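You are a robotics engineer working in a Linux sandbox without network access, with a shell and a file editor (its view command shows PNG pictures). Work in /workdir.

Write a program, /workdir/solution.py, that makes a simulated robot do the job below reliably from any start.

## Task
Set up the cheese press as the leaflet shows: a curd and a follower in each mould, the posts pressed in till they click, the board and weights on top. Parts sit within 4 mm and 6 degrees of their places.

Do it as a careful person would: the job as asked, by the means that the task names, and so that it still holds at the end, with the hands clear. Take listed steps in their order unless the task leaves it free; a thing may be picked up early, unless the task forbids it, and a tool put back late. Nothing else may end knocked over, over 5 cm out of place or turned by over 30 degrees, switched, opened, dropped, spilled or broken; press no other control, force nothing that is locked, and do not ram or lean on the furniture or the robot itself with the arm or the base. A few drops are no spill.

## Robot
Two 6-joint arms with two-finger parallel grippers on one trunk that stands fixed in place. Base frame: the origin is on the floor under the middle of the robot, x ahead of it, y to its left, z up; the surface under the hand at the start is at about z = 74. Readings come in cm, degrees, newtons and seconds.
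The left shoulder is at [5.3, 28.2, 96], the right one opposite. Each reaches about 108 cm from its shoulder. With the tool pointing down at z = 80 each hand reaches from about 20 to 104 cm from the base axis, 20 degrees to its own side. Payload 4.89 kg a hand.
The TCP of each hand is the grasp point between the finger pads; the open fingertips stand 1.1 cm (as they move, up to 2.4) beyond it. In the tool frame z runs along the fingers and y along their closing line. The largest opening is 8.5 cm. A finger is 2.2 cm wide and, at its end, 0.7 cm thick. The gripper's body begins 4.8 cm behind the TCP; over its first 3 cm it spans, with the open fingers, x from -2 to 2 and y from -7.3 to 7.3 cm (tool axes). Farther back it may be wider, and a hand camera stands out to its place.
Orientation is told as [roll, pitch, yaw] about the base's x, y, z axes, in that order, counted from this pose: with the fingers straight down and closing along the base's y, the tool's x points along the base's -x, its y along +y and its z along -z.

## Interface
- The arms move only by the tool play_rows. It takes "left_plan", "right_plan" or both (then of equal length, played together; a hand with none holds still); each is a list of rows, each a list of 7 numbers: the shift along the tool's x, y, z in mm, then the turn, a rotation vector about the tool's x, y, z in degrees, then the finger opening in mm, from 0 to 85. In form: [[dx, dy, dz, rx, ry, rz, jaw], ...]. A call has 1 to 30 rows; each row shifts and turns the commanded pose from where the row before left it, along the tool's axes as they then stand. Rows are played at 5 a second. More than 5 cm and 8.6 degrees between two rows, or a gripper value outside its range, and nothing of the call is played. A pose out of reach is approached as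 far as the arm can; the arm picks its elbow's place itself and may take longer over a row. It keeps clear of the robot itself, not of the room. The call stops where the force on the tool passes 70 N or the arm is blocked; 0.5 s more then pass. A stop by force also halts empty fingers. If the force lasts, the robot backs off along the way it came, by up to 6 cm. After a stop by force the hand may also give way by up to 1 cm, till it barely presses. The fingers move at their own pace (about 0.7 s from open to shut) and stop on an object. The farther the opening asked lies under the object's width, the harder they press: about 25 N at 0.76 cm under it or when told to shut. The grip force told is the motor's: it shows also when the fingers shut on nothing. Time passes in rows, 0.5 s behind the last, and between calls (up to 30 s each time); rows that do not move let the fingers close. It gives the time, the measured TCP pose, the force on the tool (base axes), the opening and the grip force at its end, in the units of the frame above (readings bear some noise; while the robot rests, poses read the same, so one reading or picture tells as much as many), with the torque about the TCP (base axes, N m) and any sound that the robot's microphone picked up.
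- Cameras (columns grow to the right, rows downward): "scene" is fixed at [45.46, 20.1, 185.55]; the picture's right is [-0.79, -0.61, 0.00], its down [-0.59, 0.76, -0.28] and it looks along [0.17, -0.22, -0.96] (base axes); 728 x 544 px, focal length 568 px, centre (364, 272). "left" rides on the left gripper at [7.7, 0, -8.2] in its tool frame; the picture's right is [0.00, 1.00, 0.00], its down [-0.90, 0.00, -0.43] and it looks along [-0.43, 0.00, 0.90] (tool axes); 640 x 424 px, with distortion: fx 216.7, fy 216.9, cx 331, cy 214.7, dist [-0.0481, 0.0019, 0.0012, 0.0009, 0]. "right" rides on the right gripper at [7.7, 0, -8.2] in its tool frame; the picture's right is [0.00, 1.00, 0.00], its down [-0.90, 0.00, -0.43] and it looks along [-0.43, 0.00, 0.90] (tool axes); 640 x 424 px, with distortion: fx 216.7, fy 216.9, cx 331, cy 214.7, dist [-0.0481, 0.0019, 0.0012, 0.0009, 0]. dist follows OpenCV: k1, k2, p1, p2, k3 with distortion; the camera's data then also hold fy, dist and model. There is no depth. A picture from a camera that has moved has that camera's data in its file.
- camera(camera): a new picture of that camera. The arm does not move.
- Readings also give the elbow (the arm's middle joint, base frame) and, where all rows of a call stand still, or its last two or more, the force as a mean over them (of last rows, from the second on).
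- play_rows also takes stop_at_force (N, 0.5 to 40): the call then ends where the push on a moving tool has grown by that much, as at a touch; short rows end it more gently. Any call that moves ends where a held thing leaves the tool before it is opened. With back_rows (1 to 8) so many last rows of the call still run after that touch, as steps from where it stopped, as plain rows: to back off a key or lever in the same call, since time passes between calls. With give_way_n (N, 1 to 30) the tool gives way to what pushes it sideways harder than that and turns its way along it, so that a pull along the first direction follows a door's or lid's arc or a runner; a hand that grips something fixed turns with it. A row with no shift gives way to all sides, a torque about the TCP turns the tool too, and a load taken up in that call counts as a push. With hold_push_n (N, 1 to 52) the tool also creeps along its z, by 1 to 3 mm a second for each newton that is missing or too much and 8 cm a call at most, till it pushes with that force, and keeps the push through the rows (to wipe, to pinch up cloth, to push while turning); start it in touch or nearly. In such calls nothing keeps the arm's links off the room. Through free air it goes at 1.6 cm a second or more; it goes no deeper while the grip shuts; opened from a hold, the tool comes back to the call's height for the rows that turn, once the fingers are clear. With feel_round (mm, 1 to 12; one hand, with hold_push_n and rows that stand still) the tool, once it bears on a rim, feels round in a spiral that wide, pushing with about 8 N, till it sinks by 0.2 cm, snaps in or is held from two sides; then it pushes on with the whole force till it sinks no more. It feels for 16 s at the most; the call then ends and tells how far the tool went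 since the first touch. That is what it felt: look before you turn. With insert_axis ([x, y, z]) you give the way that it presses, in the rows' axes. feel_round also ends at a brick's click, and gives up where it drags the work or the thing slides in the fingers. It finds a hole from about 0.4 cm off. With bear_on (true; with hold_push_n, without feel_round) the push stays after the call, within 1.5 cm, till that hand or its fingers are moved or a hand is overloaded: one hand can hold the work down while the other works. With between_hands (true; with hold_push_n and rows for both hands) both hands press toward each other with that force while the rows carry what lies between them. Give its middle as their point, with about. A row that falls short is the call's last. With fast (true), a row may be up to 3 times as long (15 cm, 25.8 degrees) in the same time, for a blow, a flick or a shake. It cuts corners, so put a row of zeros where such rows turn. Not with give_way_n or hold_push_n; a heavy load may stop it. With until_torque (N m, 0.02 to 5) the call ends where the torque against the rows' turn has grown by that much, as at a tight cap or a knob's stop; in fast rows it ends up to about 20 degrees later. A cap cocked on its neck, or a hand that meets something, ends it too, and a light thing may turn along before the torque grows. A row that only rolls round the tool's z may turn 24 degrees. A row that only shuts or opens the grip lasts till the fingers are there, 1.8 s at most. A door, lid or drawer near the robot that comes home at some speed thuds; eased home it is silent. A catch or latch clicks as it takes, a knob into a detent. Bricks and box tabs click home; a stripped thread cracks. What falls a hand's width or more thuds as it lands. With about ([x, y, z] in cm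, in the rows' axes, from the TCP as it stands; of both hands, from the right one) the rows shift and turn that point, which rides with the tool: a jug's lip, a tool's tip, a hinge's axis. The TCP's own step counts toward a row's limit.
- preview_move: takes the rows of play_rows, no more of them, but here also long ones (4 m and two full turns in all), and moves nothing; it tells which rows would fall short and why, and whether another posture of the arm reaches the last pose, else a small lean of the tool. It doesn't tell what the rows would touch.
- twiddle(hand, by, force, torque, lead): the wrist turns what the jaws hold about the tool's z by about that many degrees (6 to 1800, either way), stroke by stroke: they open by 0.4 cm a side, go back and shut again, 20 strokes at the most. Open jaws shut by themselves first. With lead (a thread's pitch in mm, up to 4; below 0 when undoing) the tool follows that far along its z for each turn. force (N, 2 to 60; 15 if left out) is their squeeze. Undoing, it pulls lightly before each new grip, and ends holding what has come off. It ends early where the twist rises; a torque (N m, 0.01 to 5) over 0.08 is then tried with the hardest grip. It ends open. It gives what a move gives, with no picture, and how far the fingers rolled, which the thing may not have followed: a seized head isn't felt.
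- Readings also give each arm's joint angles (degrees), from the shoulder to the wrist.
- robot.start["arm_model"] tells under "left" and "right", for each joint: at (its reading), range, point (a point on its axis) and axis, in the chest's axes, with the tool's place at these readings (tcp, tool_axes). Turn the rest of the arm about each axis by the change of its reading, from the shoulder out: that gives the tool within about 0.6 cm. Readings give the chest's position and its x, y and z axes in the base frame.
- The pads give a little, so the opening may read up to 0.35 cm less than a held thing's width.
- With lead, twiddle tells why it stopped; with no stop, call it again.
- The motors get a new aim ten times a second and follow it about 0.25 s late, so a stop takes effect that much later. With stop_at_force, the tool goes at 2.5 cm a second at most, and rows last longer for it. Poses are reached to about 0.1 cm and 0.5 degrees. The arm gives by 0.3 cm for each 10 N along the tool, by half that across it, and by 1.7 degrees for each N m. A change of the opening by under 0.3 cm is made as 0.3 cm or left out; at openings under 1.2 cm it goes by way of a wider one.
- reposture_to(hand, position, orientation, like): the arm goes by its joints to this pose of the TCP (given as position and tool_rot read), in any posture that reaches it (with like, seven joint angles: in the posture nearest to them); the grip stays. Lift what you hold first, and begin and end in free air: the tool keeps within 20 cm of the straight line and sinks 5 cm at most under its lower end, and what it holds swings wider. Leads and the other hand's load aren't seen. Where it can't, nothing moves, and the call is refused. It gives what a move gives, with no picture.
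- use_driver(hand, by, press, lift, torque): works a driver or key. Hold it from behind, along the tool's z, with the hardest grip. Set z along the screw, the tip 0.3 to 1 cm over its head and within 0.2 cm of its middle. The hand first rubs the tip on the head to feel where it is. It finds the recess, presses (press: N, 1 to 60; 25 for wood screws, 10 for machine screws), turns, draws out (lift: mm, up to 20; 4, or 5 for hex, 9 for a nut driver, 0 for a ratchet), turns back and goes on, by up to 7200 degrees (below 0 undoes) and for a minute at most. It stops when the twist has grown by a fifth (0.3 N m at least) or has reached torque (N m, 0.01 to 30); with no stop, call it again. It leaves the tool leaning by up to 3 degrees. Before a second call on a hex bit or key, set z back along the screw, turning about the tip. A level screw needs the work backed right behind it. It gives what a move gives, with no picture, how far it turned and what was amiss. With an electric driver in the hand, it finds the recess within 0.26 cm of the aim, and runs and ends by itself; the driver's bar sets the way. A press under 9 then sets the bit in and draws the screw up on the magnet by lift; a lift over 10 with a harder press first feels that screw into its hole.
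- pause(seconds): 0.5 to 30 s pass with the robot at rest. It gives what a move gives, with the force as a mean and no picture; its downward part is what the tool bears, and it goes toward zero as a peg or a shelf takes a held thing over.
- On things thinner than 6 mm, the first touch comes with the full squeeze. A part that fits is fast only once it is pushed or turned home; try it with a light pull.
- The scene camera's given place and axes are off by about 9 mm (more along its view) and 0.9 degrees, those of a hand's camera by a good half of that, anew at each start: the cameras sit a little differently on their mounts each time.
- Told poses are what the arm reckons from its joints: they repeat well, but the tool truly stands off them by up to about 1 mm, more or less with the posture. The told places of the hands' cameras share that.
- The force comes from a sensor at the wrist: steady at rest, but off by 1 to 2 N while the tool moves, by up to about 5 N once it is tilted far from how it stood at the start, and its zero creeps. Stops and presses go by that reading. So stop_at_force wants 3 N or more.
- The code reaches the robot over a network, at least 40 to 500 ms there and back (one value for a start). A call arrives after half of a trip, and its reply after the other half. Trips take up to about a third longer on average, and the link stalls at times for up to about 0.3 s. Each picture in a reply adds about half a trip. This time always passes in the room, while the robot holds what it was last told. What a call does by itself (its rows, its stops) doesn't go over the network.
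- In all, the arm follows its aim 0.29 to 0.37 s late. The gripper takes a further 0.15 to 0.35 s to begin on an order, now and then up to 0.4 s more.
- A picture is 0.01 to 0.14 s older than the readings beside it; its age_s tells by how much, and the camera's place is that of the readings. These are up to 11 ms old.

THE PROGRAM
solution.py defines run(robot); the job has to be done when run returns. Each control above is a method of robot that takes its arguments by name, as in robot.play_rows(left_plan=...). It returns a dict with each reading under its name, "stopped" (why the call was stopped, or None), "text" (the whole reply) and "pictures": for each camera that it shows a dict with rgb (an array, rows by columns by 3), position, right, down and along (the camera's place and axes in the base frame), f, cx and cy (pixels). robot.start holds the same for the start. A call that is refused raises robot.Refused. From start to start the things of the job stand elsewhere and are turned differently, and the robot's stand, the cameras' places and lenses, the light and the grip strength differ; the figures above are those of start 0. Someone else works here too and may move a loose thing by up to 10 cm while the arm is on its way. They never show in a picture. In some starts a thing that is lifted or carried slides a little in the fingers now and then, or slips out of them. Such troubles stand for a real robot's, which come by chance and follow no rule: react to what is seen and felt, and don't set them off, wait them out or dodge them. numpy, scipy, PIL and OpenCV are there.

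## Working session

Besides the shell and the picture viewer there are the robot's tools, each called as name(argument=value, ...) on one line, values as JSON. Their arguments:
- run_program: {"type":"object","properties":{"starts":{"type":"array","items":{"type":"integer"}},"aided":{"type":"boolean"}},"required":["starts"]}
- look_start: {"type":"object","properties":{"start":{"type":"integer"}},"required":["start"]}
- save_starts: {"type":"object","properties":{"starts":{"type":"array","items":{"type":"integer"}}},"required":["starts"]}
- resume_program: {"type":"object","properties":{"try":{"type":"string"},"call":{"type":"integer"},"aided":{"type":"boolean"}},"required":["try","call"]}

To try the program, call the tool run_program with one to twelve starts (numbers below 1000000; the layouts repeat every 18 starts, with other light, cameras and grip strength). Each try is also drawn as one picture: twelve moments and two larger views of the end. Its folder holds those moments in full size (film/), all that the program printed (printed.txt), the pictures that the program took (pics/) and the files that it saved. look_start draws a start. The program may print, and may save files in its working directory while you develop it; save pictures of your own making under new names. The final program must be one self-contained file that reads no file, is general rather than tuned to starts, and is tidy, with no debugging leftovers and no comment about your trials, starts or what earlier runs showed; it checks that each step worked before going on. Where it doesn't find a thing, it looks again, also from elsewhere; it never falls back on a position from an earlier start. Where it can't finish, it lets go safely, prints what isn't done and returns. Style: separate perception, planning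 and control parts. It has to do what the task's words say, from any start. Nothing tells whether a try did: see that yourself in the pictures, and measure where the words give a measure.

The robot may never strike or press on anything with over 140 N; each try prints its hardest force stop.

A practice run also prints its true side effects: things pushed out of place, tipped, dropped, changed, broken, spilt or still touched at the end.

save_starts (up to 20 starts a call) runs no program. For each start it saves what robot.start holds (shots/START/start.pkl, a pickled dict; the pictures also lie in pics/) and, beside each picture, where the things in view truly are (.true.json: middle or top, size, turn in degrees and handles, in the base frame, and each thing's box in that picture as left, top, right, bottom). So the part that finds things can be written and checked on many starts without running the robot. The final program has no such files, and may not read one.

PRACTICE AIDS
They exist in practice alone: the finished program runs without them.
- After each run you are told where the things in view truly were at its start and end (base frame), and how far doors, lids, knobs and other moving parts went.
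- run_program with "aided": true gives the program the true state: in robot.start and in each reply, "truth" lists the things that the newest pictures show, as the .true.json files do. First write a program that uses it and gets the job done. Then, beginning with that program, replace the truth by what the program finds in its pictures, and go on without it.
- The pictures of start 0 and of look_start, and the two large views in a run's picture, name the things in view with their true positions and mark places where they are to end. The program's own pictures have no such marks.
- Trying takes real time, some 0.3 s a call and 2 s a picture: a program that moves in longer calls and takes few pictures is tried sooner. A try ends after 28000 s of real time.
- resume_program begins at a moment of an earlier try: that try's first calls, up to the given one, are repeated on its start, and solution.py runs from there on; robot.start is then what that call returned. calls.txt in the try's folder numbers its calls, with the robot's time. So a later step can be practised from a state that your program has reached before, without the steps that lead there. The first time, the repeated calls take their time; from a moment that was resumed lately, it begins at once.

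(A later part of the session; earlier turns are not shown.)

run_program(starts=[0,11,12,13,16,17], aided=true)

```text
start 0: the program ran to its end; ended at 955 s after 480 calls; force stops 0; side effects: none; picture: runs/017_start0/film.png
truly, at the start (base frame, cm): cheese press base middle [76.8, -8.4, 75.8], turned -90.0 degrees; drip pan middle [83.3, -34.2, 75.0], turned -90.0 degrees; cheese mould middle [70.2, -31.7, 77.3], turned -96.0 degrees; curd round middle [51.5, -20.4, 76.5], turned 83.0 degrees; follower middle [69.6, -49.2, 76.9], turned 67.0 degrees; cheese mould middle [61.0, -10.1, 77.3], turned 119.0 degrees; curd round middle [55.9, -30.5, 76.8], turned 94.0 degrees; follower middle [58.1, -48.7, 76.9], turned -172.0 degrees; pressing board middle [67.8, 20.9, 76.4], turned -92.0 degrees; iron weight middle [56.4, 19.5, 75.3], turned 91.0 degrees; iron weight middle [93.4, 31.3, 75.3], turned -106.0 degrees; iron weight middle [59.3, 0.8, 75.3], turned -82.0 degrees; press post middle [84.5, 26.0, 83.1], turned -105.0 degrees; press post middle [83.2, 21.1, 83.1], turned -105.0 degrees; press post middle [82.0, 16.3, 83.1], turned -105.0 degrees; press post middle [80.7, 11.5, 83.1], turned -105.0 degrees
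truly, at the end (base frame, cm): cheese press base middle [76.8, -8.4, 75.8], turned -90.0 degrees; drip pan middle [74.6, -8.4, 78.0], turned -90.0 degrees; cheese mould middle [76.9, -12.2, 80.7], turned -81.0 degrees; cheese mould middle [76.8, -4.5, 80.7], turned 163.0 degrees; follower middle [76.7, -4.5, 84.7], turned 166.0 degrees; pressing board middle [76.8, -8.3, 90.0], turned -90.0 degrees; iron weight middle [76.9, -2.3, 90.3], turned 135.0 degrees; iron weight middle [76.8, -14.4, 90.3], turned -167.0 degrees; iron weight middle [76.8, -8.3, 90.3], turned -65.0 degrees; press post middle [81.3, 1.4, 83.6], turned -167.0 degrees; press post middle [72.3, -18.2, 83.6], turned -91.0 degrees; press post middle [72.3, 1.4, 83.6], turned -106.0 degrees; press post middle [81.3, -18.2, 83.6], turned -122.0 degrees
{'curd': [None, 0.13], 'drip pan': [0.6], 'follower': [None, 0.32]}
[41] Trouble: a move was TEST DROP row 10/17.
[172] Trouble: a move was TEST DROP row 2/19.
[250] Trouble: a move was TEST DROP row 7/24.
[480] The cheese press is set up.
calls 481 pics 137 cpu 85 snaps 4

start 11: the program ran to its end; ended at 950 s after 469 calls; force stops 0; side effects: none; picture: runs/017_start11/film.png
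truly, at the start (base frame, cm): cheese press base middle [76.4, -16.3, 75.8], turned 98.0 degrees; drip pan middle [88.0, -49.3, 75.0], turned 120.0 degrees; cheese mould middle [70.6, -34.5, 77.3], turned 98.0 degrees; curd round middle [60.9, -11.6, 76.0], turned -125.0 degrees; follower middle [54.9, -54.1, 76.9], turned -40.0 degrees; cheese mould middle [68.1, -48.1, 77.3], turned -86.0 degrees; curd round middle [59.4, -21.9, 76.0], turned 88.0 degrees; follower middle [73.4, -66.0, 76.9], turned 110.0 degrees; pressing board middle [70.0, 13.4, 76.4], turned -100.0 degrees; iron weight middle [54.7, 19.7, 75.3], turned -83.0 degrees; iron weight middle [67.1, 34.4, 75.3], turned 101.0 degrees; iron weight middle [55.3, 1.0, 75.3], turned 27.0 degrees; press post middle [83.7, 22.3, 83.1], turned -91.0 degrees; press post middle [83.6, 17.3, 83.1], turned -91.0 degrees; press post middle [83.5, 12.3, 83.1], turned -91.0 degrees; press post middle [83.4, 7.3, 83.1], turned -91.0 degrees
truly, at the end (base frame, cm): cheese press base middle [76.3, -16.3, 75.8], turned 98.0 degrees; drip pan middle [78.5, -16.0, 78.0], turned 99.0 degrees; cheese mould middle [75.6, -12.6, 80.7], turned 59.0 degrees; follower middle [75.6, -12.5, 84.7], turned 118.0 degrees; pressing board middle [76.3, -16.4, 90.0], turned -81.0 degrees; iron weight middle [77.3, -22.4, 90.3], turned -32.0 degrees; iron weight middle [75.4, -10.4, 90.3], turned 22.0 degrees; iron weight middle [76.3, -16.4, 90.3], turned -159.0 degrees; press post middle [79.3, -6.0, 83.6], turned -91.0 degrees; press post middle [70.4, -7.3, 83.6], turned -99.0 degrees; press post middle [73.3, -26.7, 83.6], turned -124.0 degrees; press post middle [82.2, -25.4, 83.6], turned -129.0 degrees
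{'board': [0.71], 'follower': [0.82], 'weight': [0.68]}
[140] Trouble: a move was TEST DROP row 17/21.
[325] Trouble: a move was TEST DROP row 14/20.
[386] Trouble: a move was TEST DROP row 12/18.
[469] The cheese press is set up.
calls 470 pics 131 cpu 68 snaps 4

start 12: the program ran to its end; ended at 938 s after 508 calls; force stops 0; side effects: none; picture: runs/017_start12/film.png
truly, at the start (base frame, cm): cheese press base middle [75.2, 5.1, 75.8], turned -11.0 degrees; drip pan middle [84.4, -33.3, 75.0], turned 111.0 degrees; cheese mould middle [54.2, 7.0, 77.3], turned 140.0 degrees; curd round middle [75.6, -12.3, 76.0], turned 138.0 degrees; follower middle [65.7, -30.4, 76.9], turned 132.0 degrees; cheese mould middle [67.0, -47.0, 77.3], turned -150.0 degrees; curd round middle [54.2, -30.9, 76.0], turned 177.0 degrees; follower middle [56.4, -44.6, 76.9], turned 80.0 degrees; pressing board middle [68.0, 31.0, 76.4], turned -90.0 degrees; iron weight middle [54.6, 33.9, 75.3], turned 158.0 degrees; iron weight middle [57.2, 25.0, 75.3], turned 0.0 degrees; iron weight middle [77.3, 49.4, 75.3], turned 166.0 degrees; press post middle [86.3, 36.4, 83.1], turned -99.0 degrees; press post middle [85.6, 31.4, 83.1], turned -99.0 degrees; press post middle [84.8, 26.5, 83.1], turned -99.0 degrees; press post middle [84.1, 21.5, 83.1], turned -99.0 degrees
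truly, at the end (base frame, cm): cheese press base middle [75.2, 5.1, 75.8], turned -11.0 degrees; drip pan middle [74.8, 2.7, 78.0], turned -11.0 degrees; cheese mould middle [79.0, 4.2, 80.7], turned 143.0 degrees; follower middle [79.0, 4.1, 84.7], turned 141.0 degrees; cheese mould middle [71.5, 5.6, 80.7], turned -130.0 degrees; follower middle [71.5, 5.5, 84.7], turned 73.0 degrees; pressing board middle [75.2, 5.0, 90.0], turned -11.0 degrees; iron weight middle [69.2, 6.1, 90.3], turned 144.0 degrees; iron weight middle [75.1, 5.0, 90.3], turned -8.0 degrees; iron weight middle [81.1, 3.9, 90.3], turned 159.0 degrees; press post middle [64.7, 2.5, 83.6], turned -108.0 degrees; press post middle [66.4, 11.3, 83.6], turned -40.0 degrees; press post middle [84.0, -1.1, 83.6], turned -131.0 degrees; press post middle [85.6, 7.7, 83.6], turned -162.0 degrees
{'drip pan': [0.31], 'weight': [0.82], 'board': [0.65]}
[41] Trouble: a move was TEST DROP row 7/24.
[336] Trouble: a move was TEST DROP row 13/21.
[397] Trouble: a move was TEST DROP row 14/18.
[485] Trouble: the weight does not sit right.
[508] The cheese press is set up.
calls 509 pics 149 cpu 83 snaps 4

start 13: the program ran to its end; ended at 1465 s after 643 calls; force stops 0; side effects: none; picture: runs/017_start13/film.png
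truly, at the start (base frame, cm): cheese press base middle [73.9, -5.1, 75.8], turned -93.0 degrees; drip pan middle [83.2, -41.3, 75.0], turned 29.0 degrees; cheese mould middle [57.0, 5.7, 77.3], turned -174.0 degrees; curd round middle [51.3, -17.7, 76.6], turned -51.0 degrees; follower middle [58.0, -42.3, 76.9], turned 113.0 degrees; cheese mould middle [78.0, -24.7, 77.3], turned 123.0 degrees; curd round middle [66.6, -37.0, 76.0], turned -161.0 degrees; follower middle [64.5, -57.0, 76.9], turned 143.0 degrees; pressing board middle [68.5, 22.0, 76.4], turned -90.0 degrees; iron weight middle [91.5, 33.3, 75.3], turned -113.0 degrees; iron weight middle [61.6, -8.3, 75.3], turned 178.0 degrees; iron weight middle [55.5, 31.3, 75.3], turned 146.0 degrees; press post middle [82.9, 27.2, 83.1], turned -102.0 degrees; press post middle [81.9, 22.3, 83.1], turned -102.0 degrees; press post middle [80.9, 17.4, 83.1], turned -102.0 degrees; press post middle [79.9, 12.5, 83.1], turned -102.0 degrees
truly, at the end (base frame, cm): cheese press base middle [73.9, -5.1, 75.8], turned -93.0 degrees; drip pan middle [71.5, -5.0, 78.0], turned -93.0 degrees; cheese mould middle [73.6, -9.0, 80.7], turned -175.0 degrees; follower middle [73.7, -9.0, 84.7], turned 143.0 degrees; cheese mould middle [74.0, -1.3, 80.7], turned -178.0 degrees; follower middle [74.0, -1.3, 84.7], turned 158.0 degrees; pressing board middle [73.9, -5.2, 90.0], turned -93.0 degrees; iron weight middle [74.2, 0.9, 90.3], turned 157.0 degrees; iron weight middle [73.6, -11.3, 90.3], turned -102.0 degrees; iron weight middle [73.9, -5.2, 90.3], turned 144.0 degrees; press post middle [69.9, 4.9, 83.6], turned -107.0 degrees; press post middle [78.9, 4.4, 83.6], turned -45.0 degrees; press post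 middle [68.8, -14.7, 83.6], turned -22.0 degrees; press post middle [77.8, -15.2, 83.6], turned -121.0 degrees
{'follower': [0.5], 'post': [None, None, 0.23], 'weight': [0.2]}
[108] Trouble: a move was stopped in row 7 (right hand): the held thing left the tool; the
[148] Trouble: the curd has slipped out of the fingers.
[227] Trouble: a move was TEST DROP row 10/20.
[358] Trouble: a move was TEST DROP row 5/23.
[490] Trouble: a move was TEST DROP row 4/22.
[543] Trouble: a move was stopped in row 6 (left hand): the held thing left the tool; the 
[575] Trouble: a move was stopped in row 5 (left hand): the held thing left the tool; the 
[643] The cheese press is set up.
calls 644 pics 189 cpu 123 snaps 4

start 16: the program ran to its end; ended at 2501 s after 1602 calls; force stops 0; side effects: none; picture: runs/017_start16/film.png
truly, at the start (base frame, cm): cheese press base middle [75.0, 4.4, 75.8], turned -92.0 degrees; drip pan middle [86.0, -19.7, 75.0], turned 0.0 degrees; cheese mould middle [63.6, -39.8, 77.3], turned 13.0 degrees; curd round middle [60.2, 7.3, 76.0], turned -169.0 degrees; follower middle [75.6, -46.3, 76.9], turned 83.0 degrees; cheese mould middle [62.2, -30.6, 77.3], turned -79.0 degrees; curd round middle [81.3, -32.1, 76.0], turned 69.0 degrees; follower middle [72.4, -14.2, 76.9], turned -30.0 degrees; pressing board middle [74.0, 31.9, 76.4], turned -92.0 degrees; iron weight middle [63.9, 50.8, 75.3], turned -83.0 degrees; iron weight middle [60.6, 39.2, 75.3], turned -27.0 degrees; iron weight middle [60.2, 18.4, 75.3], turned 58.0 degrees; press post middle [87.4, 35.8, 83.1], turned -91.0 degrees; press post middle [87.3, 30.8, 83.1], turned -91.0 degrees; press post middle [87.2, 25.8, 83.1], turned -91.0 degrees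; press post middle [87.1, 20.8, 83.1], turned -91.0 degrees
truly, at the end (base frame, cm): cheese press base middle [74.9, 4.4, 75.8], turned -92.0 degrees; drip pan middle [72.7, 4.6, 78.0], turned -92.0 degrees; cheese mould middle [75.1, 8.4, 80.7], turned 67.0 degrees; follower middle [75.7, -46.3, 76.9], turned 77.0 degrees; cheese mould middle [75.0, 0.6, 80.7], turned -8.0 degrees; curd round middle [76.0, -13.1, 76.0], turned -89.0 degrees; follower middle [75.0, 8.3, 84.7], turned 141.0 degrees; pressing board middle [74.0, 31.9, 76.4], turned -92.0 degrees; iron weight middle [63.9, 50.8, 75.3], turned -83.0 degrees; iron weight middle [60.6, 39.2, 75.3], turned -27.0 degrees; iron weight middle [60.2, 18.4, 75.3], turned 58.0 degrees; press post middle [87.4, 35.8, 83.1], turned -91.0 degrees; press post middle [87.3, 30.8, 83.1], turned -91.0 degrees; press post middle [87.2, 25.8, 83.1], turned -91.0 degrees; press post middle [87.1, 20.8, 83.1], turned -91.0 degrees
{'follower': [0.2], 'weight': [0.54], 'mould': [None, 0.56]}
[81] Trouble: a move was TEST DROP row 10/19.
[181] Trouble: the curd has shifted in the fingers.
[230] Trouble: the curd has shifted in the fingers.
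[282] Trouble: the curd has shifted in the fingers.
[332] Trouble: the curd has shifted in the fingers.
[398] Trouble: the follower is not where it was seen.
[432] Trouble: a move was TEST DROP row 3/16.
[588] Trouble: the follower does not go into its place.
[716] Trouble: the follower does not go into its place.
[844] Trouble: the follower does not go into its place.
[974] Trouble: the follower does not go into its place.
[1102] Trouble: the follower does not go into its place.
[1224] Trouble: the follower does not go into its place.
[1350] Trouble: the follower does not go into its place.
[1476] Trouble: the follower does not go into its place.
[1600] Trouble: the follower does not go into its place.
[1600] Stopped: a step failed too often.
[1602] Not done: follower, post, post, post, post, board, weight, weight, weight.
calls 1603 pics 328 cpu 108 snaps 0

start 17: the program ran to its end; ended at 1358 s after 585 calls; force stops 0; side effects: none; picture: runs/017_start17/film.png
truly, at the start (base frame, cm): cheese press base middle [71.2, -10.2, 75.8], turned -85.0 degrees; drip pan middle [77.6, -49.0, 75.0], turned 128.0 degrees; cheese mould middle [63.1, -30.1, 77.3], turned -102.0 degrees; curd round middle [51.2, -4.8, 76.0], turned -81.0 degrees; follower middle [51.4, -46.5, 76.9], turned -42.0 degrees; cheese mould middle [60.5, -44.6, 77.3], turned -85.0 degrees; curd round middle [48.3, -36.2, 76.8], turned 5.0 degrees; follower middle [57.2, -57.4, 76.9], turned 103.0 degrees; pressing board middle [63.5, 17.0, 76.4], turned -90.0 degrees; iron weight middle [70.8, 35.2, 75.3], turned 119.0 degrees; iron weight middle [51.0, 20.7, 75.3], turned 99.0 degrees; iron weight middle [54.0, -15.7, 75.3], turned 139.0 degrees; press post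 middle [75.8, 26.3, 83.1], turned -89.0 degrees; press post middle [75.9, 21.3, 83.1], turned -89.0 degrees; press post middle [76.0, 16.3, 83.1], turned -89.0 degrees; press post middle [76.1, 11.3, 83.1], turned -89.0 degrees
truly, at the end (base frame, cm): cheese press base middle [71.1, -10.2, 75.8], turned -85.0 degrees; drip pan middle [68.8, -10.5, 78.0], turned -85.0 degrees; cheese mould middle [71.5, -14.1, 80.7], turned -98.0 degrees; follower middle [71.6, -14.1, 84.7], turned -157.0 degrees; cheese mould middle [70.7, -6.5, 80.7], turned -31.0 degrees; follower middle [70.8, -6.5, 84.7], turned 118.0 degrees; pressing board middle [63.5, 17.0, 76.4], turned -90.0 degrees; iron weight middle [70.8, 35.2, 75.3], turned 119.0 degrees; iron weight middle [51.0, 20.7, 75.3], turned 99.0 degrees; iron weight middle [54.0, -15.7, 75.3], turned 139.0 degrees; press post middle [67.5, -20.4, 83.6], turned -86.0 degrees; press post middle [64.3, 3.2, 74.8], turned 89.0 degrees; press post middle [74.7, -0.1, 83.6], turned -53.0 degrees; press post middle [76.5, -19.6, 83.6], turned -128.0 degrees
{'follower': [0.38], 'curd': [None, 0.14], 'post': [None, None, None, 0.44]}
[124] Trouble: a move was TEST DROP row 2/20.
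[156] Trouble: a move was stopped in row 7 (right hand): the held thing left the tool; the
[217] Trouble: a move was TEST DROP row 7/20.
[373] Trouble: a move was TEST DROP row 7/16.
[403] Trouble: no post can be brought to its place.
[429] Trouble: no post can be brought to its place.
[455] Trouble: no post can be brought to its place.
[481] Trouble: no post can be brought to its place.
[507] Trouble: no post can be brought to its place.
[533] Trouble: no post can be brought to its place.
[559] Trouble: no post can be brought to its place.
[585] Trouble: no post can be brought to its place.
[585] Stopped: a step failed too often.
[585] Not done: post, board, weight, weight, weight.
calls 586 pics 211 cpu 386 snaps 3
```

```bash
cd /workdir; ls; wc -l src/*; cat build.sh; cat dev/z_conf.py; cat lq
```

```text
build.sh
dev
lg
lq
mont.py
pics
runs
shots
solution.py
src
src_v1
start0
tr.py
  229 src/a_geometry.py
  911 src/b_perception.py
  327 src/c_planning.py
  150 src/d_control.py
  374 src/e_job.py
 1991 total
#!/bin/bash
cd /workdir
python - "$1" <<'P'
import glob,sys
s='\n\n\n'.join(open(f).read().strip('\n') for f in sorted(glob.glob('src/[a-y]_*.py')))+'\n'
if sys.argv[1]!='final': s+=open('dev/z_debug.py').read()+open('dev/z_conf.py').read()
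open('solution.py','w').write(s)
P
python -c "import solution" && wc -l solution.py
_SALT=2;_ALWAYS=[];_EXTRA=3;_POOL=['drip pan','mould','curd','follower','board','weight','post']
#!/bin/bash
# compact log: lq RUN from to [exclude]
W=${W:-165} /workdir/lg $1 $2 $3 "refit\|< review\|search <\|follow_base\|park/\|look_at/\|${4:-XXXX}" | sed 's/ t [0-9.]* / /; s/locate_held < aim /held /; s/STOP force.*/STOP/; s/plan_transfer < //; s/locate < //; s/ dyaw.*shift/ shift/; s/ h-*[0-9.]* t/ t/'
```

```bash
cd /workdir; cat src/e_job.py
```

```text
# =============================================================================
# The job
# =============================================================================

CALIBRATION_LOOKS = [(26, 0, 0), (17, 80, 0), (17, 0, 30), (17, -80, 0), (15, 0, -10)]
CLOSE_LOOKS = [(17, 0, 25), (17, 50, 0), (17, -50, 0)]
TOUR = [(0.15, 0.3), (0.15, 0.8), (0.38, 0.8), (0.38, 0.3),
        (0.62, 0.3), (0.62, 0.8), (0.85, 0.8), (0.85, 0.3)]
TOUR_CHANGES = [(0.0, 34), (0.09, 42), (-0.09, 37)]
NUDGES = [np.zeros((1, 3)), np.zeros((1, 3)), circle(0.15, 0, count=6), circle(0.32, 0, count=10)]
ATTEMPTS = 9


class Job:
    def __init__(self, robot):
        self.overhead = Camera(robot, "scene")
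        self.hands = {hand.arm: hand for hand in (Hand(robot, "left"), Hand(robot, "right"))}
        self.bench = None
        self.doubt = 2.5        # how far off the map may be; 0 once the cameras are calibrated
        self.vain_tours = 0     # how many surveys in a row have left something missing
        self.done = []          # the seats that are finished

    # ---- moving about ----

    def terrain(self):
        return Terrain(self.bench.things if self.bench else [], self.doubt)

    def tools(self):
        return {arm: hand.pose for arm, hand in self.hands.items()}

    def nearest_hand(self, point):
        return min(self.hands.values(), key=lambda hand: norm(hand.arm.shoulder - point))

    def travel(self, hand, goal, opening=None):
        """Brings a hand over everything to the goal, or as near above it as there is room."""
        for other in self.hands.values():
            if other is not hand and goal is not hand.arm.home:
                self.park(other)
        width = round(max(hand.width, opening or 0), 1)
        path = plan_path(hand.arm, self.terrain(), hand.pose, goal, width, hand.load)
        if path is None:
            raise Trouble(f"there is no free way for the {hand.side} arm")
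        if opening is not None and opening != hand.opening:
            hand.follow([path.pop(0)])
            hand.open_to(opening)
        hand.follow(path, pace=3.0 if hand.load else 4.5)

    def park(self, hand):
        if norm(hand.pose[:3, 3] - hand.arm.home[:3, 3]) > 3:
            self.travel(hand, hand.arm.home)

    def look_at(self, hand, target, *how):
        pose = plan_look(hand.arm, self.terrain(), target, *how)
        if pose is None:
            return None
        self.travel(hand, pose, opening=8.5)
        return hand.look()

    # ---- finding things ----

    def overview(self):
        for hand in self.hands.values():
            self.park(hand)
        return self.overhead.look()

    def look_around(self):
        """Views of the whole table through the hands' cameras, from elsewhere after a vain tour."""
        low, high = self.bench.table.min(0), self.bench.table.max(0)
        aside, height = TOUR_CHANGES[self.vain_tours % len(TOUR_CHANGES)]
        if self.doubt or BOARD in self.bench.missing():     # it may be lying on top of the posts
            height += 7
        for across, ahead in TOUR:
            target = np.append(low + (high - low) * (ahead, across + aside), TABLE_Z)
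            view = self.look_at(self.nearest_hand(target), target, height)
            if view is not None:
                yield view

    def survey(self):
        """Brings the map up to date from above, then has the hands look for what is missing."""
        view = self.overview()
        if self.bench is None or not self.bench.seats:
            self.bench = Bench(view)
            if self.bench.missing():
                for view in self.look_around():
                    self.bench.add_standing(view)
        else:
            self.bench.drop_gone(view)
            self.bench.follow_base(view)
            views = [view, *self.look_around()]
            self.bench.review(views)
            for thing in self.bench.loose(*STOCK):
                if thing.fallen:
                    self.study(thing, nearest_views(views, thing.middle))
        self.vain_tours = self.vain_tours + 1 if self.bench.missing() else 0

    def study(self, thing, views):
        """Makes sure from close by how a fallen thing lies."""
        hand = self.nearest_hand(thing.middle)
        close = filter(None, (self.look_at(hand, thing.middle, *how) for how in CLOSE_LOOKS))
        found = right_way_round([*views, *close], thing, self.bench.things)
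        thing.pose = found.pose
        if found.refuted:
            self.bench.things.remove(thing)

    def calibrate(self, hand):
        """Works out how a hand's camera and the overhead one sit, from views of the base."""
        base = self.bench.base.thing
        if base is None:
            raise Trouble("the base is nowhere to be seen")
        views = [self.look_at(hand, base.middle, *how) for how in CALIBRATION_LOOKS]
        views = [view for view in views if view is not None]
        found = views and search(views[0], BASE, self.bench.table, [], around=base.middle)
        if not found:
            raise Trouble("the base is not where it was seen")
        nearest = min(found, key=lambda thing: norm(thing.middle - base.middle))
        change = aligned(BASE.period, base.pose, nearest.pose) @ inverse(base.pose)
        things = [Thing(thing.shape, change @ thing.pose) for thing in self.bench.things]
        marks = [thing for shape in (BASE, BOARD) for thing in things if thing.shape is shape]
        others = [thing for thing in things if thing not in marks]
        mount, marks, agreement = fit_mount(views, marks, others, ON_TABLE, WIDEST)
        if min(agreement) < 0.55:
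            raise Trouble("the views of the base do not agree")
        hand.camera.mount = mount

        overview = self.overview()
        overview.pose = change @ overview.pose
        mount, _, agreement = fit_mount([overview], marks, others, FIXED, WIDE)
        if min(agreement) < 0.55:
            raise Trouble("the view from above does not agree with the close ones")
        self.overhead.mount, self.doubt = mount, 0.0
        self.survey()
        return gap_to_front(views, marks[0])

    # ---- the steps for one part ----

    def choose(self, seat):
        """A part for a seat, a fallen one first, and where it goes: there, or to a better place."""
        parts = self.bench.loose(seat.shape)
        if not parts or (seat.shape in self.bench.missing() and self.vain_tours < 3):
            raise Trouble(f"a {seat.shape.name} is nowhere to be seen")
        standing = [part for part in parts if not part.fallen]
        for group in [[part] for part in parts if part.fallen] + [standing]:
            terrains = {part: Terrain(without(part, self.bench.things)) for part in group}
            plans = [plan_transfer(self.tools(), part, seat.pose, terrain)
                     for part, terrain in terrains.items()]
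            if any(plans):
                return min(filter(None, plans), key=lambda plan: plan.cost), seat
            for part, terrain in terrains.items():
                spots = self.bench.free_spots(self.overview(), part)
                spot = plan_relay(self.tools(), part, seat.pose, terrain, spots)
                if spot is not None:
                    return plan_transfer(self.tools(), part, spot, terrain), Seat(seat.shape, spot)
        raise Trouble(f"no {seat.shape.name} can be brought to its place")

    def observe(self, hand, thing):
        """Looks at a loose thing from close by; tells how far it is from where it was thought."""
        view, before = hand.look(), thing.middle
        found = locate([view], thing, self.bench.things)
        if found.match < 0.45:
            self.bench.things.remove(thing)
            raise Trouble(f"the {thing.shape.name} is not where it was seen")
        thing.pose = found.pose
        for gone in self.bench.drop_gone(view):
            raise Trouble(f"a {gone.shape.name} has left its place")
        return norm(thing.middle - before)

    def pick(self, plan, seat):
        """Takes the plan's thing, following it if it is moved; gives the plan as carried out."""
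        thing, name = plan.thing, plan.thing.shape.name
        for _ in range(4):
            hand = self.hands[plan.arm]
            self.travel(hand, plan.pick, plan.grip.approach)
            self.observe(hand, thing)
            terrain = Terrain(without(thing, self.bench.things))
            plan = plan_transfer({plan.arm: hand.pose}, thing, seat.pose, terrain)
            if plan is None:
                break
            hold = inverse(thing.pose) @ plan.pick
            self.travel(hand, plan.pick, plan.grip.approach)
            blocked = hand.feel_down(plan.pick[2, 3], 5, step=0.5)
            if self.observe(hand, thing) > 0.4:
                continue
            if blocked and hand.pose[2, 3] > plan.pick[2, 3] + 0.4:
                break
            spun = aligned(thing.shape.period, hand.pose @ inverse(hold), thing.pose)
            hand.adjust(spun @ hold, np.zeros(3))
            if not hand.grasp(thing, plan.grip):
                hand.open_to(plan.grip.approach)
                break
            self.bench.things.remove(thing)
            thing.pose = spun
            return replace(plan, pick=hand.pose)
        thing.misses += (hand.pose[:3, 1],)
        raise Trouble(f"the {name} could not be taken")

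    def aim(self, hand, seat):
        """The tool's pose that puts the load in the seat, from a picture that shows both."""
        if hand.load is None:
            raise Trouble(f"the {seat.shape.name} has slipped out of the fingers")
        view = hand.look()
        pads = shift(z=fingertip(hand.width) - 0.9)
        hand.load = locate_held(view, hand.load, pads, self.bench.things)
        if hand.load.refuted:
            raise Trouble(f"the {seat.shape.name} has shifted in the fingers")
        held = Thing(seat.shape, view.tool @ hand.load.pose)
        if seat.support is not None and not self.bench.refit(view, seat, [held]):
            raise Trouble("the press is not where it was")
        return aligned(seat.shape.period, held.pose, seat.pose) @ inverse(hand.load.pose)

    def line_up(self, hand, seat):
        """Brings the load just over its guides; gives the tool's pose for the seated load."""
        for _ in range(5):
            goal = self.aim(hand, seat)
            hover = goal[2, 3] + seat.entry + 0.5
            high = hand.pose[2, 3] > hover + 0.4
            above = shift(z=max(hand.pose[2, 3], hover) - goal[2, 3]) @ goal
            if hand.adjust(above, hand.load.pose[:3, 3]) and not high:
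                break
            if high and hand.feel_down(hover, 6, step=0.5):
                hand.rise(1)
                break
        return goal

    def gauge(self, hand, seat):
        """Learns how far a post has slid in the fingers by setting it on the wood by its socket."""
        outward = seat.pose[:2, 3] - self.bench.base.thing.middle[:2]
        hand.rise(2)
        hand.move_to(shift(*1.5 * outward / norm(outward)) @ hand.pose)
        surface = seat.pose[2, 3] + TENON + hand.pose[2, 3] - (hand.pose @ hand.load.pose)[2, 3]
        if hand.feel_down(surface - 1.0, 4, step=0.2) and hand.load is not None:
            slide = shift(z=surface - hand.pose[2, 3])
            hand.load.pose = inverse(hand.pose) @ slide @ hand.pose @ hand.load.pose
        hand.rise(0.8)

    def insert(self, hand, grip, seat, nudges):
        """Lowers the load into the seat, trying each nudge aside; tells whether it went in."""
        goal = self.line_up(hand, seat)
        start, height = hand.pose, goal[2, 3]
        if seat.shape is CURD:      # the fingers don't fit into a mould, so it slides the rest
            height = raised_clear(self.terrain(), goal, grip.width, 6.0)[2, 3]
        for nudge in nudges:
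            hand.move_to(shift(*nudge) @ start)
            if seat.shape is CURD:
                inside = not hand.feel_down(height, 4) or hand.pose[2, 3] < height + 0.6
            else:
                inside = hand.sink_to(height)
            if seat.shape is PAN and seat.support:      # on a rail it just swivels in the fingers
                hand.rub(0.25)
            if inside or seat.shape is PAN or not seat.entry:
                return True
            hand.rise(start[2, 3] - hand.pose[2, 3])
        return False

    def put(self, plan, seat):
        """Carries the load to the seat and lets go of it there."""
        hand, load = self.hands[plan.arm], plan.load
        hand.rise(2, pace=0.6)
        seated = aligned(seat.shape.period, plan.place @ load.pose, seat.pose)
        self.travel(hand, shift(z=seat.entry + 1.5) @ seated @ inverse(load.pose))
        for nudges in NUDGES:
            if self.insert(hand, plan.grip, seat, nudges):
                hand.open_to(plan.grip.release)
                return
            if seat.shape is POST:
                self.gauge(hand, seat)
        raise Trouble(f"the {seat.shape.name} does not go into its place")

    def check(self, hand, seat):
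        """Lifts the hand off a part that it has set down, and looks whether that sits right."""
        others, thing = list(self.bench.things), Thing(seat.shape, seat.pose)
        self.bench.things.append(thing)
        self.travel(hand, hand.pose)
        view = hand.look()
        if seat.support is not None:
            self.bench.refit(view, seat, [thing])
        found, right = seat.inspect([view], others)
        self.bench.things = others + [found] if found else others
        if not right:
            raise Trouble(f"the {seat.shape.name} does not sit right")
        seat.thing = found

    def press_home(self, post):
        """Presses a post down with shut fingertips till it clicks."""
        plan = plan_press(self.tools(), post, self.bench.things)
        if plan is None:
            raise Trouble("the top of a post is out of reach")
        hand, top = self.hands[plan[0]], plan[1]
        self.travel(hand, top, opening=0.0)
        for force in (50, 60):
            if hand.feel_down(top[2, 3] - 0.6, 5) and not hand.clicked:
                hand.press(force)
            hand.rise(1)
            if hand.clicked:
                return
        raise Trouble("a post did not click")

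    def fill(self, seat):
        """Brings a part to the seat, by way of a place on the table if need be."""
        for _ in range(3):
            if seat.thing is not None:
                break
            plan, target = self.choose(seat)
            plan = self.pick(plan, target)
            hand = self.hands[plan.arm]
            try:
                self.put(plan, target)
            finally:
                if hand.load is not None:
                    racked = seat.shape is POST and not plan.thing.fallen
                    origin = Seat(seat.shape, plan.thing.pose, TENON * racked)
                    self.put(replace(plan, place=plan.pick), origin)
                    self.bench.things.append(plan.thing)
            self.check(hand, target)
        if seat.thing is None:
            raise Trouble(f"the {seat.shape.name} cannot be brought to its place")
        if seat.shape is POST and not any(hand.clicked for hand in self.hands.values()):
            self.press_home(seat.thing)
        for hand in self.hands.values():
            hand.clicked = False
        self.done.append(seat)

    # ---- the whole ----

    def let_go(self):
        """Sets down whatever the hands still hold, and lifts them clear."""
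        for hand in self.hands.values():
            if hand.gripping:
                hand.feel_down(TABLE_Z + 2, 5)
                hand.open_to(min(hand.width + 1.5, 8.5))
            if hand.pose[2, 3] < hand.arm.home[2, 3] - 6:
                hand.rise(5)

    def insist(self, step, *arguments):
        """Runs a step; after any trouble it takes a fresh look at the table and tries again."""
        for attempt in range(ATTEMPTS):
            try:
                if attempt:
                    self.let_go()
                    self.survey()
                return step(*arguments)
            except Trouble as trouble:
                print(f"Trouble: {trouble}.")
        raise Trouble("a step failed too often")

    def build(self):
        self.insist(self.survey)
        for hand in self.hands.values():
            base_pose = self.insist(self.calibrate, hand)
        self.bench.base.thing.pose = base_pose
        self.bench.seats = press_seats(self.bench.base)
        for seat in self.bench.seats:
            self.insist(self.fill, seat)

    def withdraw(self):
        self.let_go()
        for hand in self.hands.values():
            self.park(hand)

    def report(self):
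        seats = self.bench.seats if self.bench else []
        left = [seat.shape.name for seat in seats if seat not in self.done]
        if seats and not left:
            return "The cheese press is set up."
        return f"Not done: {', '.join(left) or 'any part of the press'}."


def run(robot):
    job = Job(robot)
    for stage in (job.build, job.withdraw):
        try:
            stage()
        except Trouble as trouble:
            print(f"Stopped: {trouble}.")
    print(job.report())
```

```bash
cd /workdir; cat src/a_geometry.py
```

```text
"""Sets up the cheese press: pan, moulds, curds, followers, posts, board, weights.

Lengths are in cm, angles in degrees, forces in newtons. Poses are 4 x 4 matrices.
The file has five parts: geometry and models, perception, planning, control, the job.
"""
from dataclasses import dataclass, field, replace
from functools import lru_cache
from itertools import chain, islice, product

import cv2
import numpy as np
from scipy.spatial import ConvexHull
from scipy.spatial.transform import Rotation

# =============================================================================
# Geometry and models
# =============================================================================

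TABLE_Z = 74.0
UP = np.array([0.0, 0.0, 1.0])
TOOL_DOWN = np.diag([-1.0, 1.0, -1.0, 1.0])


def frame(axes=np.eye(3), origin=(0, 0, 0)):
    pose = np.eye(4)
    pose[:3, :3], pose[:3, 3] = axes, origin
    return pose


def shift(x=0.0, y=0.0, z=0.0):
    return frame(origin=(x, y, z))


def turn(x=0.0, y=0.0, z=0.0):
    return frame(cv2.Rodrigues(np.radians([x, y, z], dtype=float))[0])


def small_move(step):
    """The pose for a shift and a rotation vector."""
    return shift(*step[:3]) @ turn(*step[3:6])


def inverse(pose):
    return frame(pose[:3, :3].T, -pose[:3, :3].T @ pose[:3, 3])


def apply(pose, points):
    return np.asarray(points, float) @ pose[:3, :3].T + pose[:3, 3]


def rotation_vector(pose):
    return Rotation.from_matrix(pose[:3, :3]).as_rotvec(degrees=True)


def norm(vectors):
    return np.linalg.norm(vectors, axis=-1)


def wrap(angle, period=360.0):
    return (angle + period / 2) % period - period / 2


def heading(pose):
    return np.degrees(np.arctan2(-pose[0, 1], pose[1, 1]))


def tilt(pose):
    return np.degrees(np.arccos(np.clip(pose[2, 2], -1, 1)))


def swing(source, target):
    """The least rotation that takes one unit vector to another."""
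    axis = np.cross(source, target)
    angle = np.degrees(np.arctan2(norm(axis), source @ target))
    return turn(*(axis / norm(axis) * angle)) if norm(axis) > 1e-9 else turn(x=angle)


def aligned(period, pose, goal):
    """The goal, spun by whole periods (freely if the period is 0) to be nearest to the pose."""
    relative = inverse(goal) @ pose
    spin = heading(swing(relative[:3, 2], UP) @ relative)
    return goal @ turn(z=spin - wrap(spin, period) if period else spin)


def circle(radius, z, x=0.0, y=0.0, count=40):
    angle = np.linspace(0, 2 * np.pi, count, endpoint=False)
    return np.c_[x + radius * np.cos(angle), y + radius * np.sin(angle), np.full(count, z)]


def lathe(*profile, x=0.0):
    """The corners of a convex body of revolution, from (radius, height) pairs."""
    return np.vstack([circle(radius, z, x) for radius, z in profile])


def box(xs, ys, zs):
    return np.array([(x, y, z) for x in xs for y in ys for z in zs], float)


def polyline(corners, z, spacing=0.4):
    """Points along a level chain of corners, and for each a step to its right."""
    points, steps = [], []
    for start, end in zip(np.array(corners[:-1], float), np.array(corners[1:], float)):
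        length = norm(end - start)
        along = (end - start) / length
        for distance in np.arange(spacing, length - spacing / 2, spacing):
            points.append([*(start + along * distance), z])
            steps.append([along[1], -along[0], 0.0])
    return np.array(points), np.array(steps)


def rectangle(half_x, half_y, z):
    signs = [(-1, -1), (1, -1), (1, 1), (-1, 1), (-1, -1)]
    return polyline([(a * half_x, b * half_y) for a, b in signs], z)


def opening(radius, z, x=0.0, y=0.0):
    """Points round the rim of a hole, and for each a step into it."""
    points = circle(radius, z, x, y)
    return points, ([x, y, z] - points) / radius


def surface_points(solids, spacing):
    """Points spread over the surfaces of convex pieces, their corners among them."""
    corners, points = np.vstack([s[::4] if len(s) > 30 else s for s in solids]), []
    for solid in solids:
        for triangle in solid[ConvexHull(solid).simplices]:
            count = int(norm(triangle - np.roll(triangle, 1, 0)).max() / spacing * 1.5) + 1
            mix = np.array([(a, b, count - a - b)
                            for a in range(count + 1) for b in range(count + 1 - a)])
            points.append(mix @ triangle / count)
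    points = np.vstack(points)
    return np.vstack([corners, points[np.unique(points // spacing, axis=0, return_index=True)[1]]])


@dataclass(eq=False)
class Shape:
    """A rigid part. Its origin is the middle of its underside; z is up when it stands."""
    name: str
    colour: str
    solids: list                                  # convex pieces, as their corners
    rims: list = field(default_factory=list)      # edges of the top face, used for the outline
    holes: list = field(default_factory=list)     # dark openings in the top face
    period: float = 0.0                           # turn after which it is the same; 0 if round
    foot: float = 0.0                             # height at which the sides under a rim end

    def __post_init__(self):
        self.corners = np.vstack(self.solids)
        self.height = self.corners[:, 2].max()
        self.middle = np.array([0.0, 0.0, self.height / 2])
        self.radius = norm(self.corners[:, :2]).max()
        self.span = norm(self.corners - self.middle).max() + 0.3
        self.faces = [np.unique(ConvexHull(solid).equations.round(4), axis=0)
                      for solid in self.solids]

    def distance(self, points):
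        """How far points, given in the shape's frame, lie outside it at the least."""
        return np.min([(points @ f[:, :3].T + f[:, 3]).max(axis=-1) for f in self.faces], axis=0)


BASE_TOP = 3.0
SOCKETS = [(x, y) for x in (-9.8, 9.8) for y in (-4.5, 4.5)]
PAN_FLOOR = 0.4
PAN_WALL_Y = 4.06
RINGS = (-3.85, 3.85)
MOULD_FLOOR = 0.4
TENON = 1.5
BOARD_TOP = 1.4
PEGS = (0.0, -6.1, 6.1)
RACK_TOP = 2.6
RACK_SLOTS = (-7.5, -2.5, 2.5, 7.5)

BASE = Shape("base", "wood", [box((-12.2, 12.2), (-7, 7), (0, BASE_TOP))],
             rims=[rectangle(12.2, 7, BASE_TOP)],
             holes=[opening(0.65, BASE_TOP, *at) for at in SOCKETS], period=180, foot=0.3)
RAILS = Shape("rails", "brown", [box((-8.7, 8.7), (-5.2, 5.2), (BASE_TOP, BASE_TOP + 0.7))])
PAN = Shape("drip pan", "steel",
            [box((-7.8, 7.8), (-4.2, 4.2), (0, 2)), box((-1.4, 1.4), (-8.8, -4.2), (0, 2))],
            rims=[polyline([(1.4, -8.8), (1.4, -4.2), (7.8, -4.2), (7.8, 4.2), (-7.8, 4.2),
                            (-7.8, -4.2), (-1.4, -4.2), (-1.4, -8.8)], 2.0, 0.3)], period=360)
MOULD = Shape("mould", "white", [lathe((3, 0), (3, 6.6))], holes=[opening(2.78, 6.6)])
CURD = Shape("curd", "cream", [lathe((2.18, 0), (2.45, 0.27), (2.45, 3.73), (2.18, 4))])
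FOLLOWER = Shape("follower", "blue", [lathe((2.4, 0), (2.55, 0.15), (2.55, 1.2)),
                                      lathe((1.3, 1.2), (1.3, 5.7), (1.2, 5.8))])
POST = Shape("post", "brown", [lathe((0.8, TENON), (0.8, 15.7), (0.55, 16.1)),
                               lathe((0.45, 0), (0.6, 0.2), (0.6, TENON))])
BOARD = Shape("board", "wood",
              [box((-11.8, 11.8), (-6.4, 6.4), (0, BOARD_TOP))]
              + [lathe((0.65, BOARD_TOP), (0.65, 4.5), (0.45, 4.8), x=x) for x in PEGS],
              rims=[rectangle(11.8, 6.4, BOARD_TOP)],
              holes=[opening(0.9, BOARD_TOP, *at) for at in SOCKETS], period=180)
PEG_ROW = Shape("pegs", "brown", BOARD.solids[1:], period=180)
WEIGHT = Shape("weight", "iron", [lathe((2.75, 0), (2.75, 2.7))], holes=[opening(0.75, 2.7)])
RACK = Shape("rack", "wood", [box((-10, 10), (-3, 3), (0, RACK_TOP))],
             rims=[rectangle(10, 3, RACK_TOP)], period=180)
LEAFLET = Shape("leaflet", "paper",
                [np.vstack([box((-10.2, 10.2), (-21.1, 21.1), (0, 0.4)),
                            box((4.7,), (-21.1, 21.1), (26.5,))])],
                period=360)
HOLLOW = (PAN, MOULD)
LYING = {POST: 90, MOULD: 90, CURD: 90, WEIGHT: 90, FOLLOWER: 104.6}    # tilt when on its side
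STOCK = {BASE: 1, BOARD: 1, RACK: 1, PAN: 1, CURD: 2, MOULD: 2, FOLLOWER: 2, WEIGHT: 3, POST: 4}


def fingertip(width):
    """How far the fingertips stand beyond the TCP at this opening."""
    return np.sqrt(32.66 - (width / 2 - 0.58) ** 2) - 3.28


def gripper_solids(width):
    """The fingers, their links and the palm as convex pieces in the tool frame."""
    tip, inner = fingertip(width), width / 2
    finger = np.vstack([box((-1.1, 1.1), (inner, inner + 0.75), (tip,)),
                        box((-1.1, 1.1), (inner, inner + 1.5), (tip - 3.0, tip - 3.9))])
    links = np.vstack([box((-1.4, 1.4), (inner + 0.1, inner + 1.6), (tip - 3.9,)),
                       box((-1.9, 1.9), (inner + 0.1, inner + 3.1), (tip - 4.6, tip - 5.6)),
                       box((-1.9, 1.9), (0.6, 6.6), (-7.8,))])
    palm = np.vstack([box((-2, 2), (-2, 2), (-4.8,)), lathe((3.8, -7.8), (3.8, -15))])
    return [finger, finger * [1, -1, 1], links, links * [1, -1, 1], palm]


@lru_cache(maxsize=None)
def gripper_shape(width):
    return Shape("gripper", "iron", gripper_solids(width))


CAMERA_BODY = box((3.5, 10.5), (-2.5, 2.5), (-12.5, -7.0))
CAMERA_EYE = np.array([7.7, 0.0, -8.2])
```

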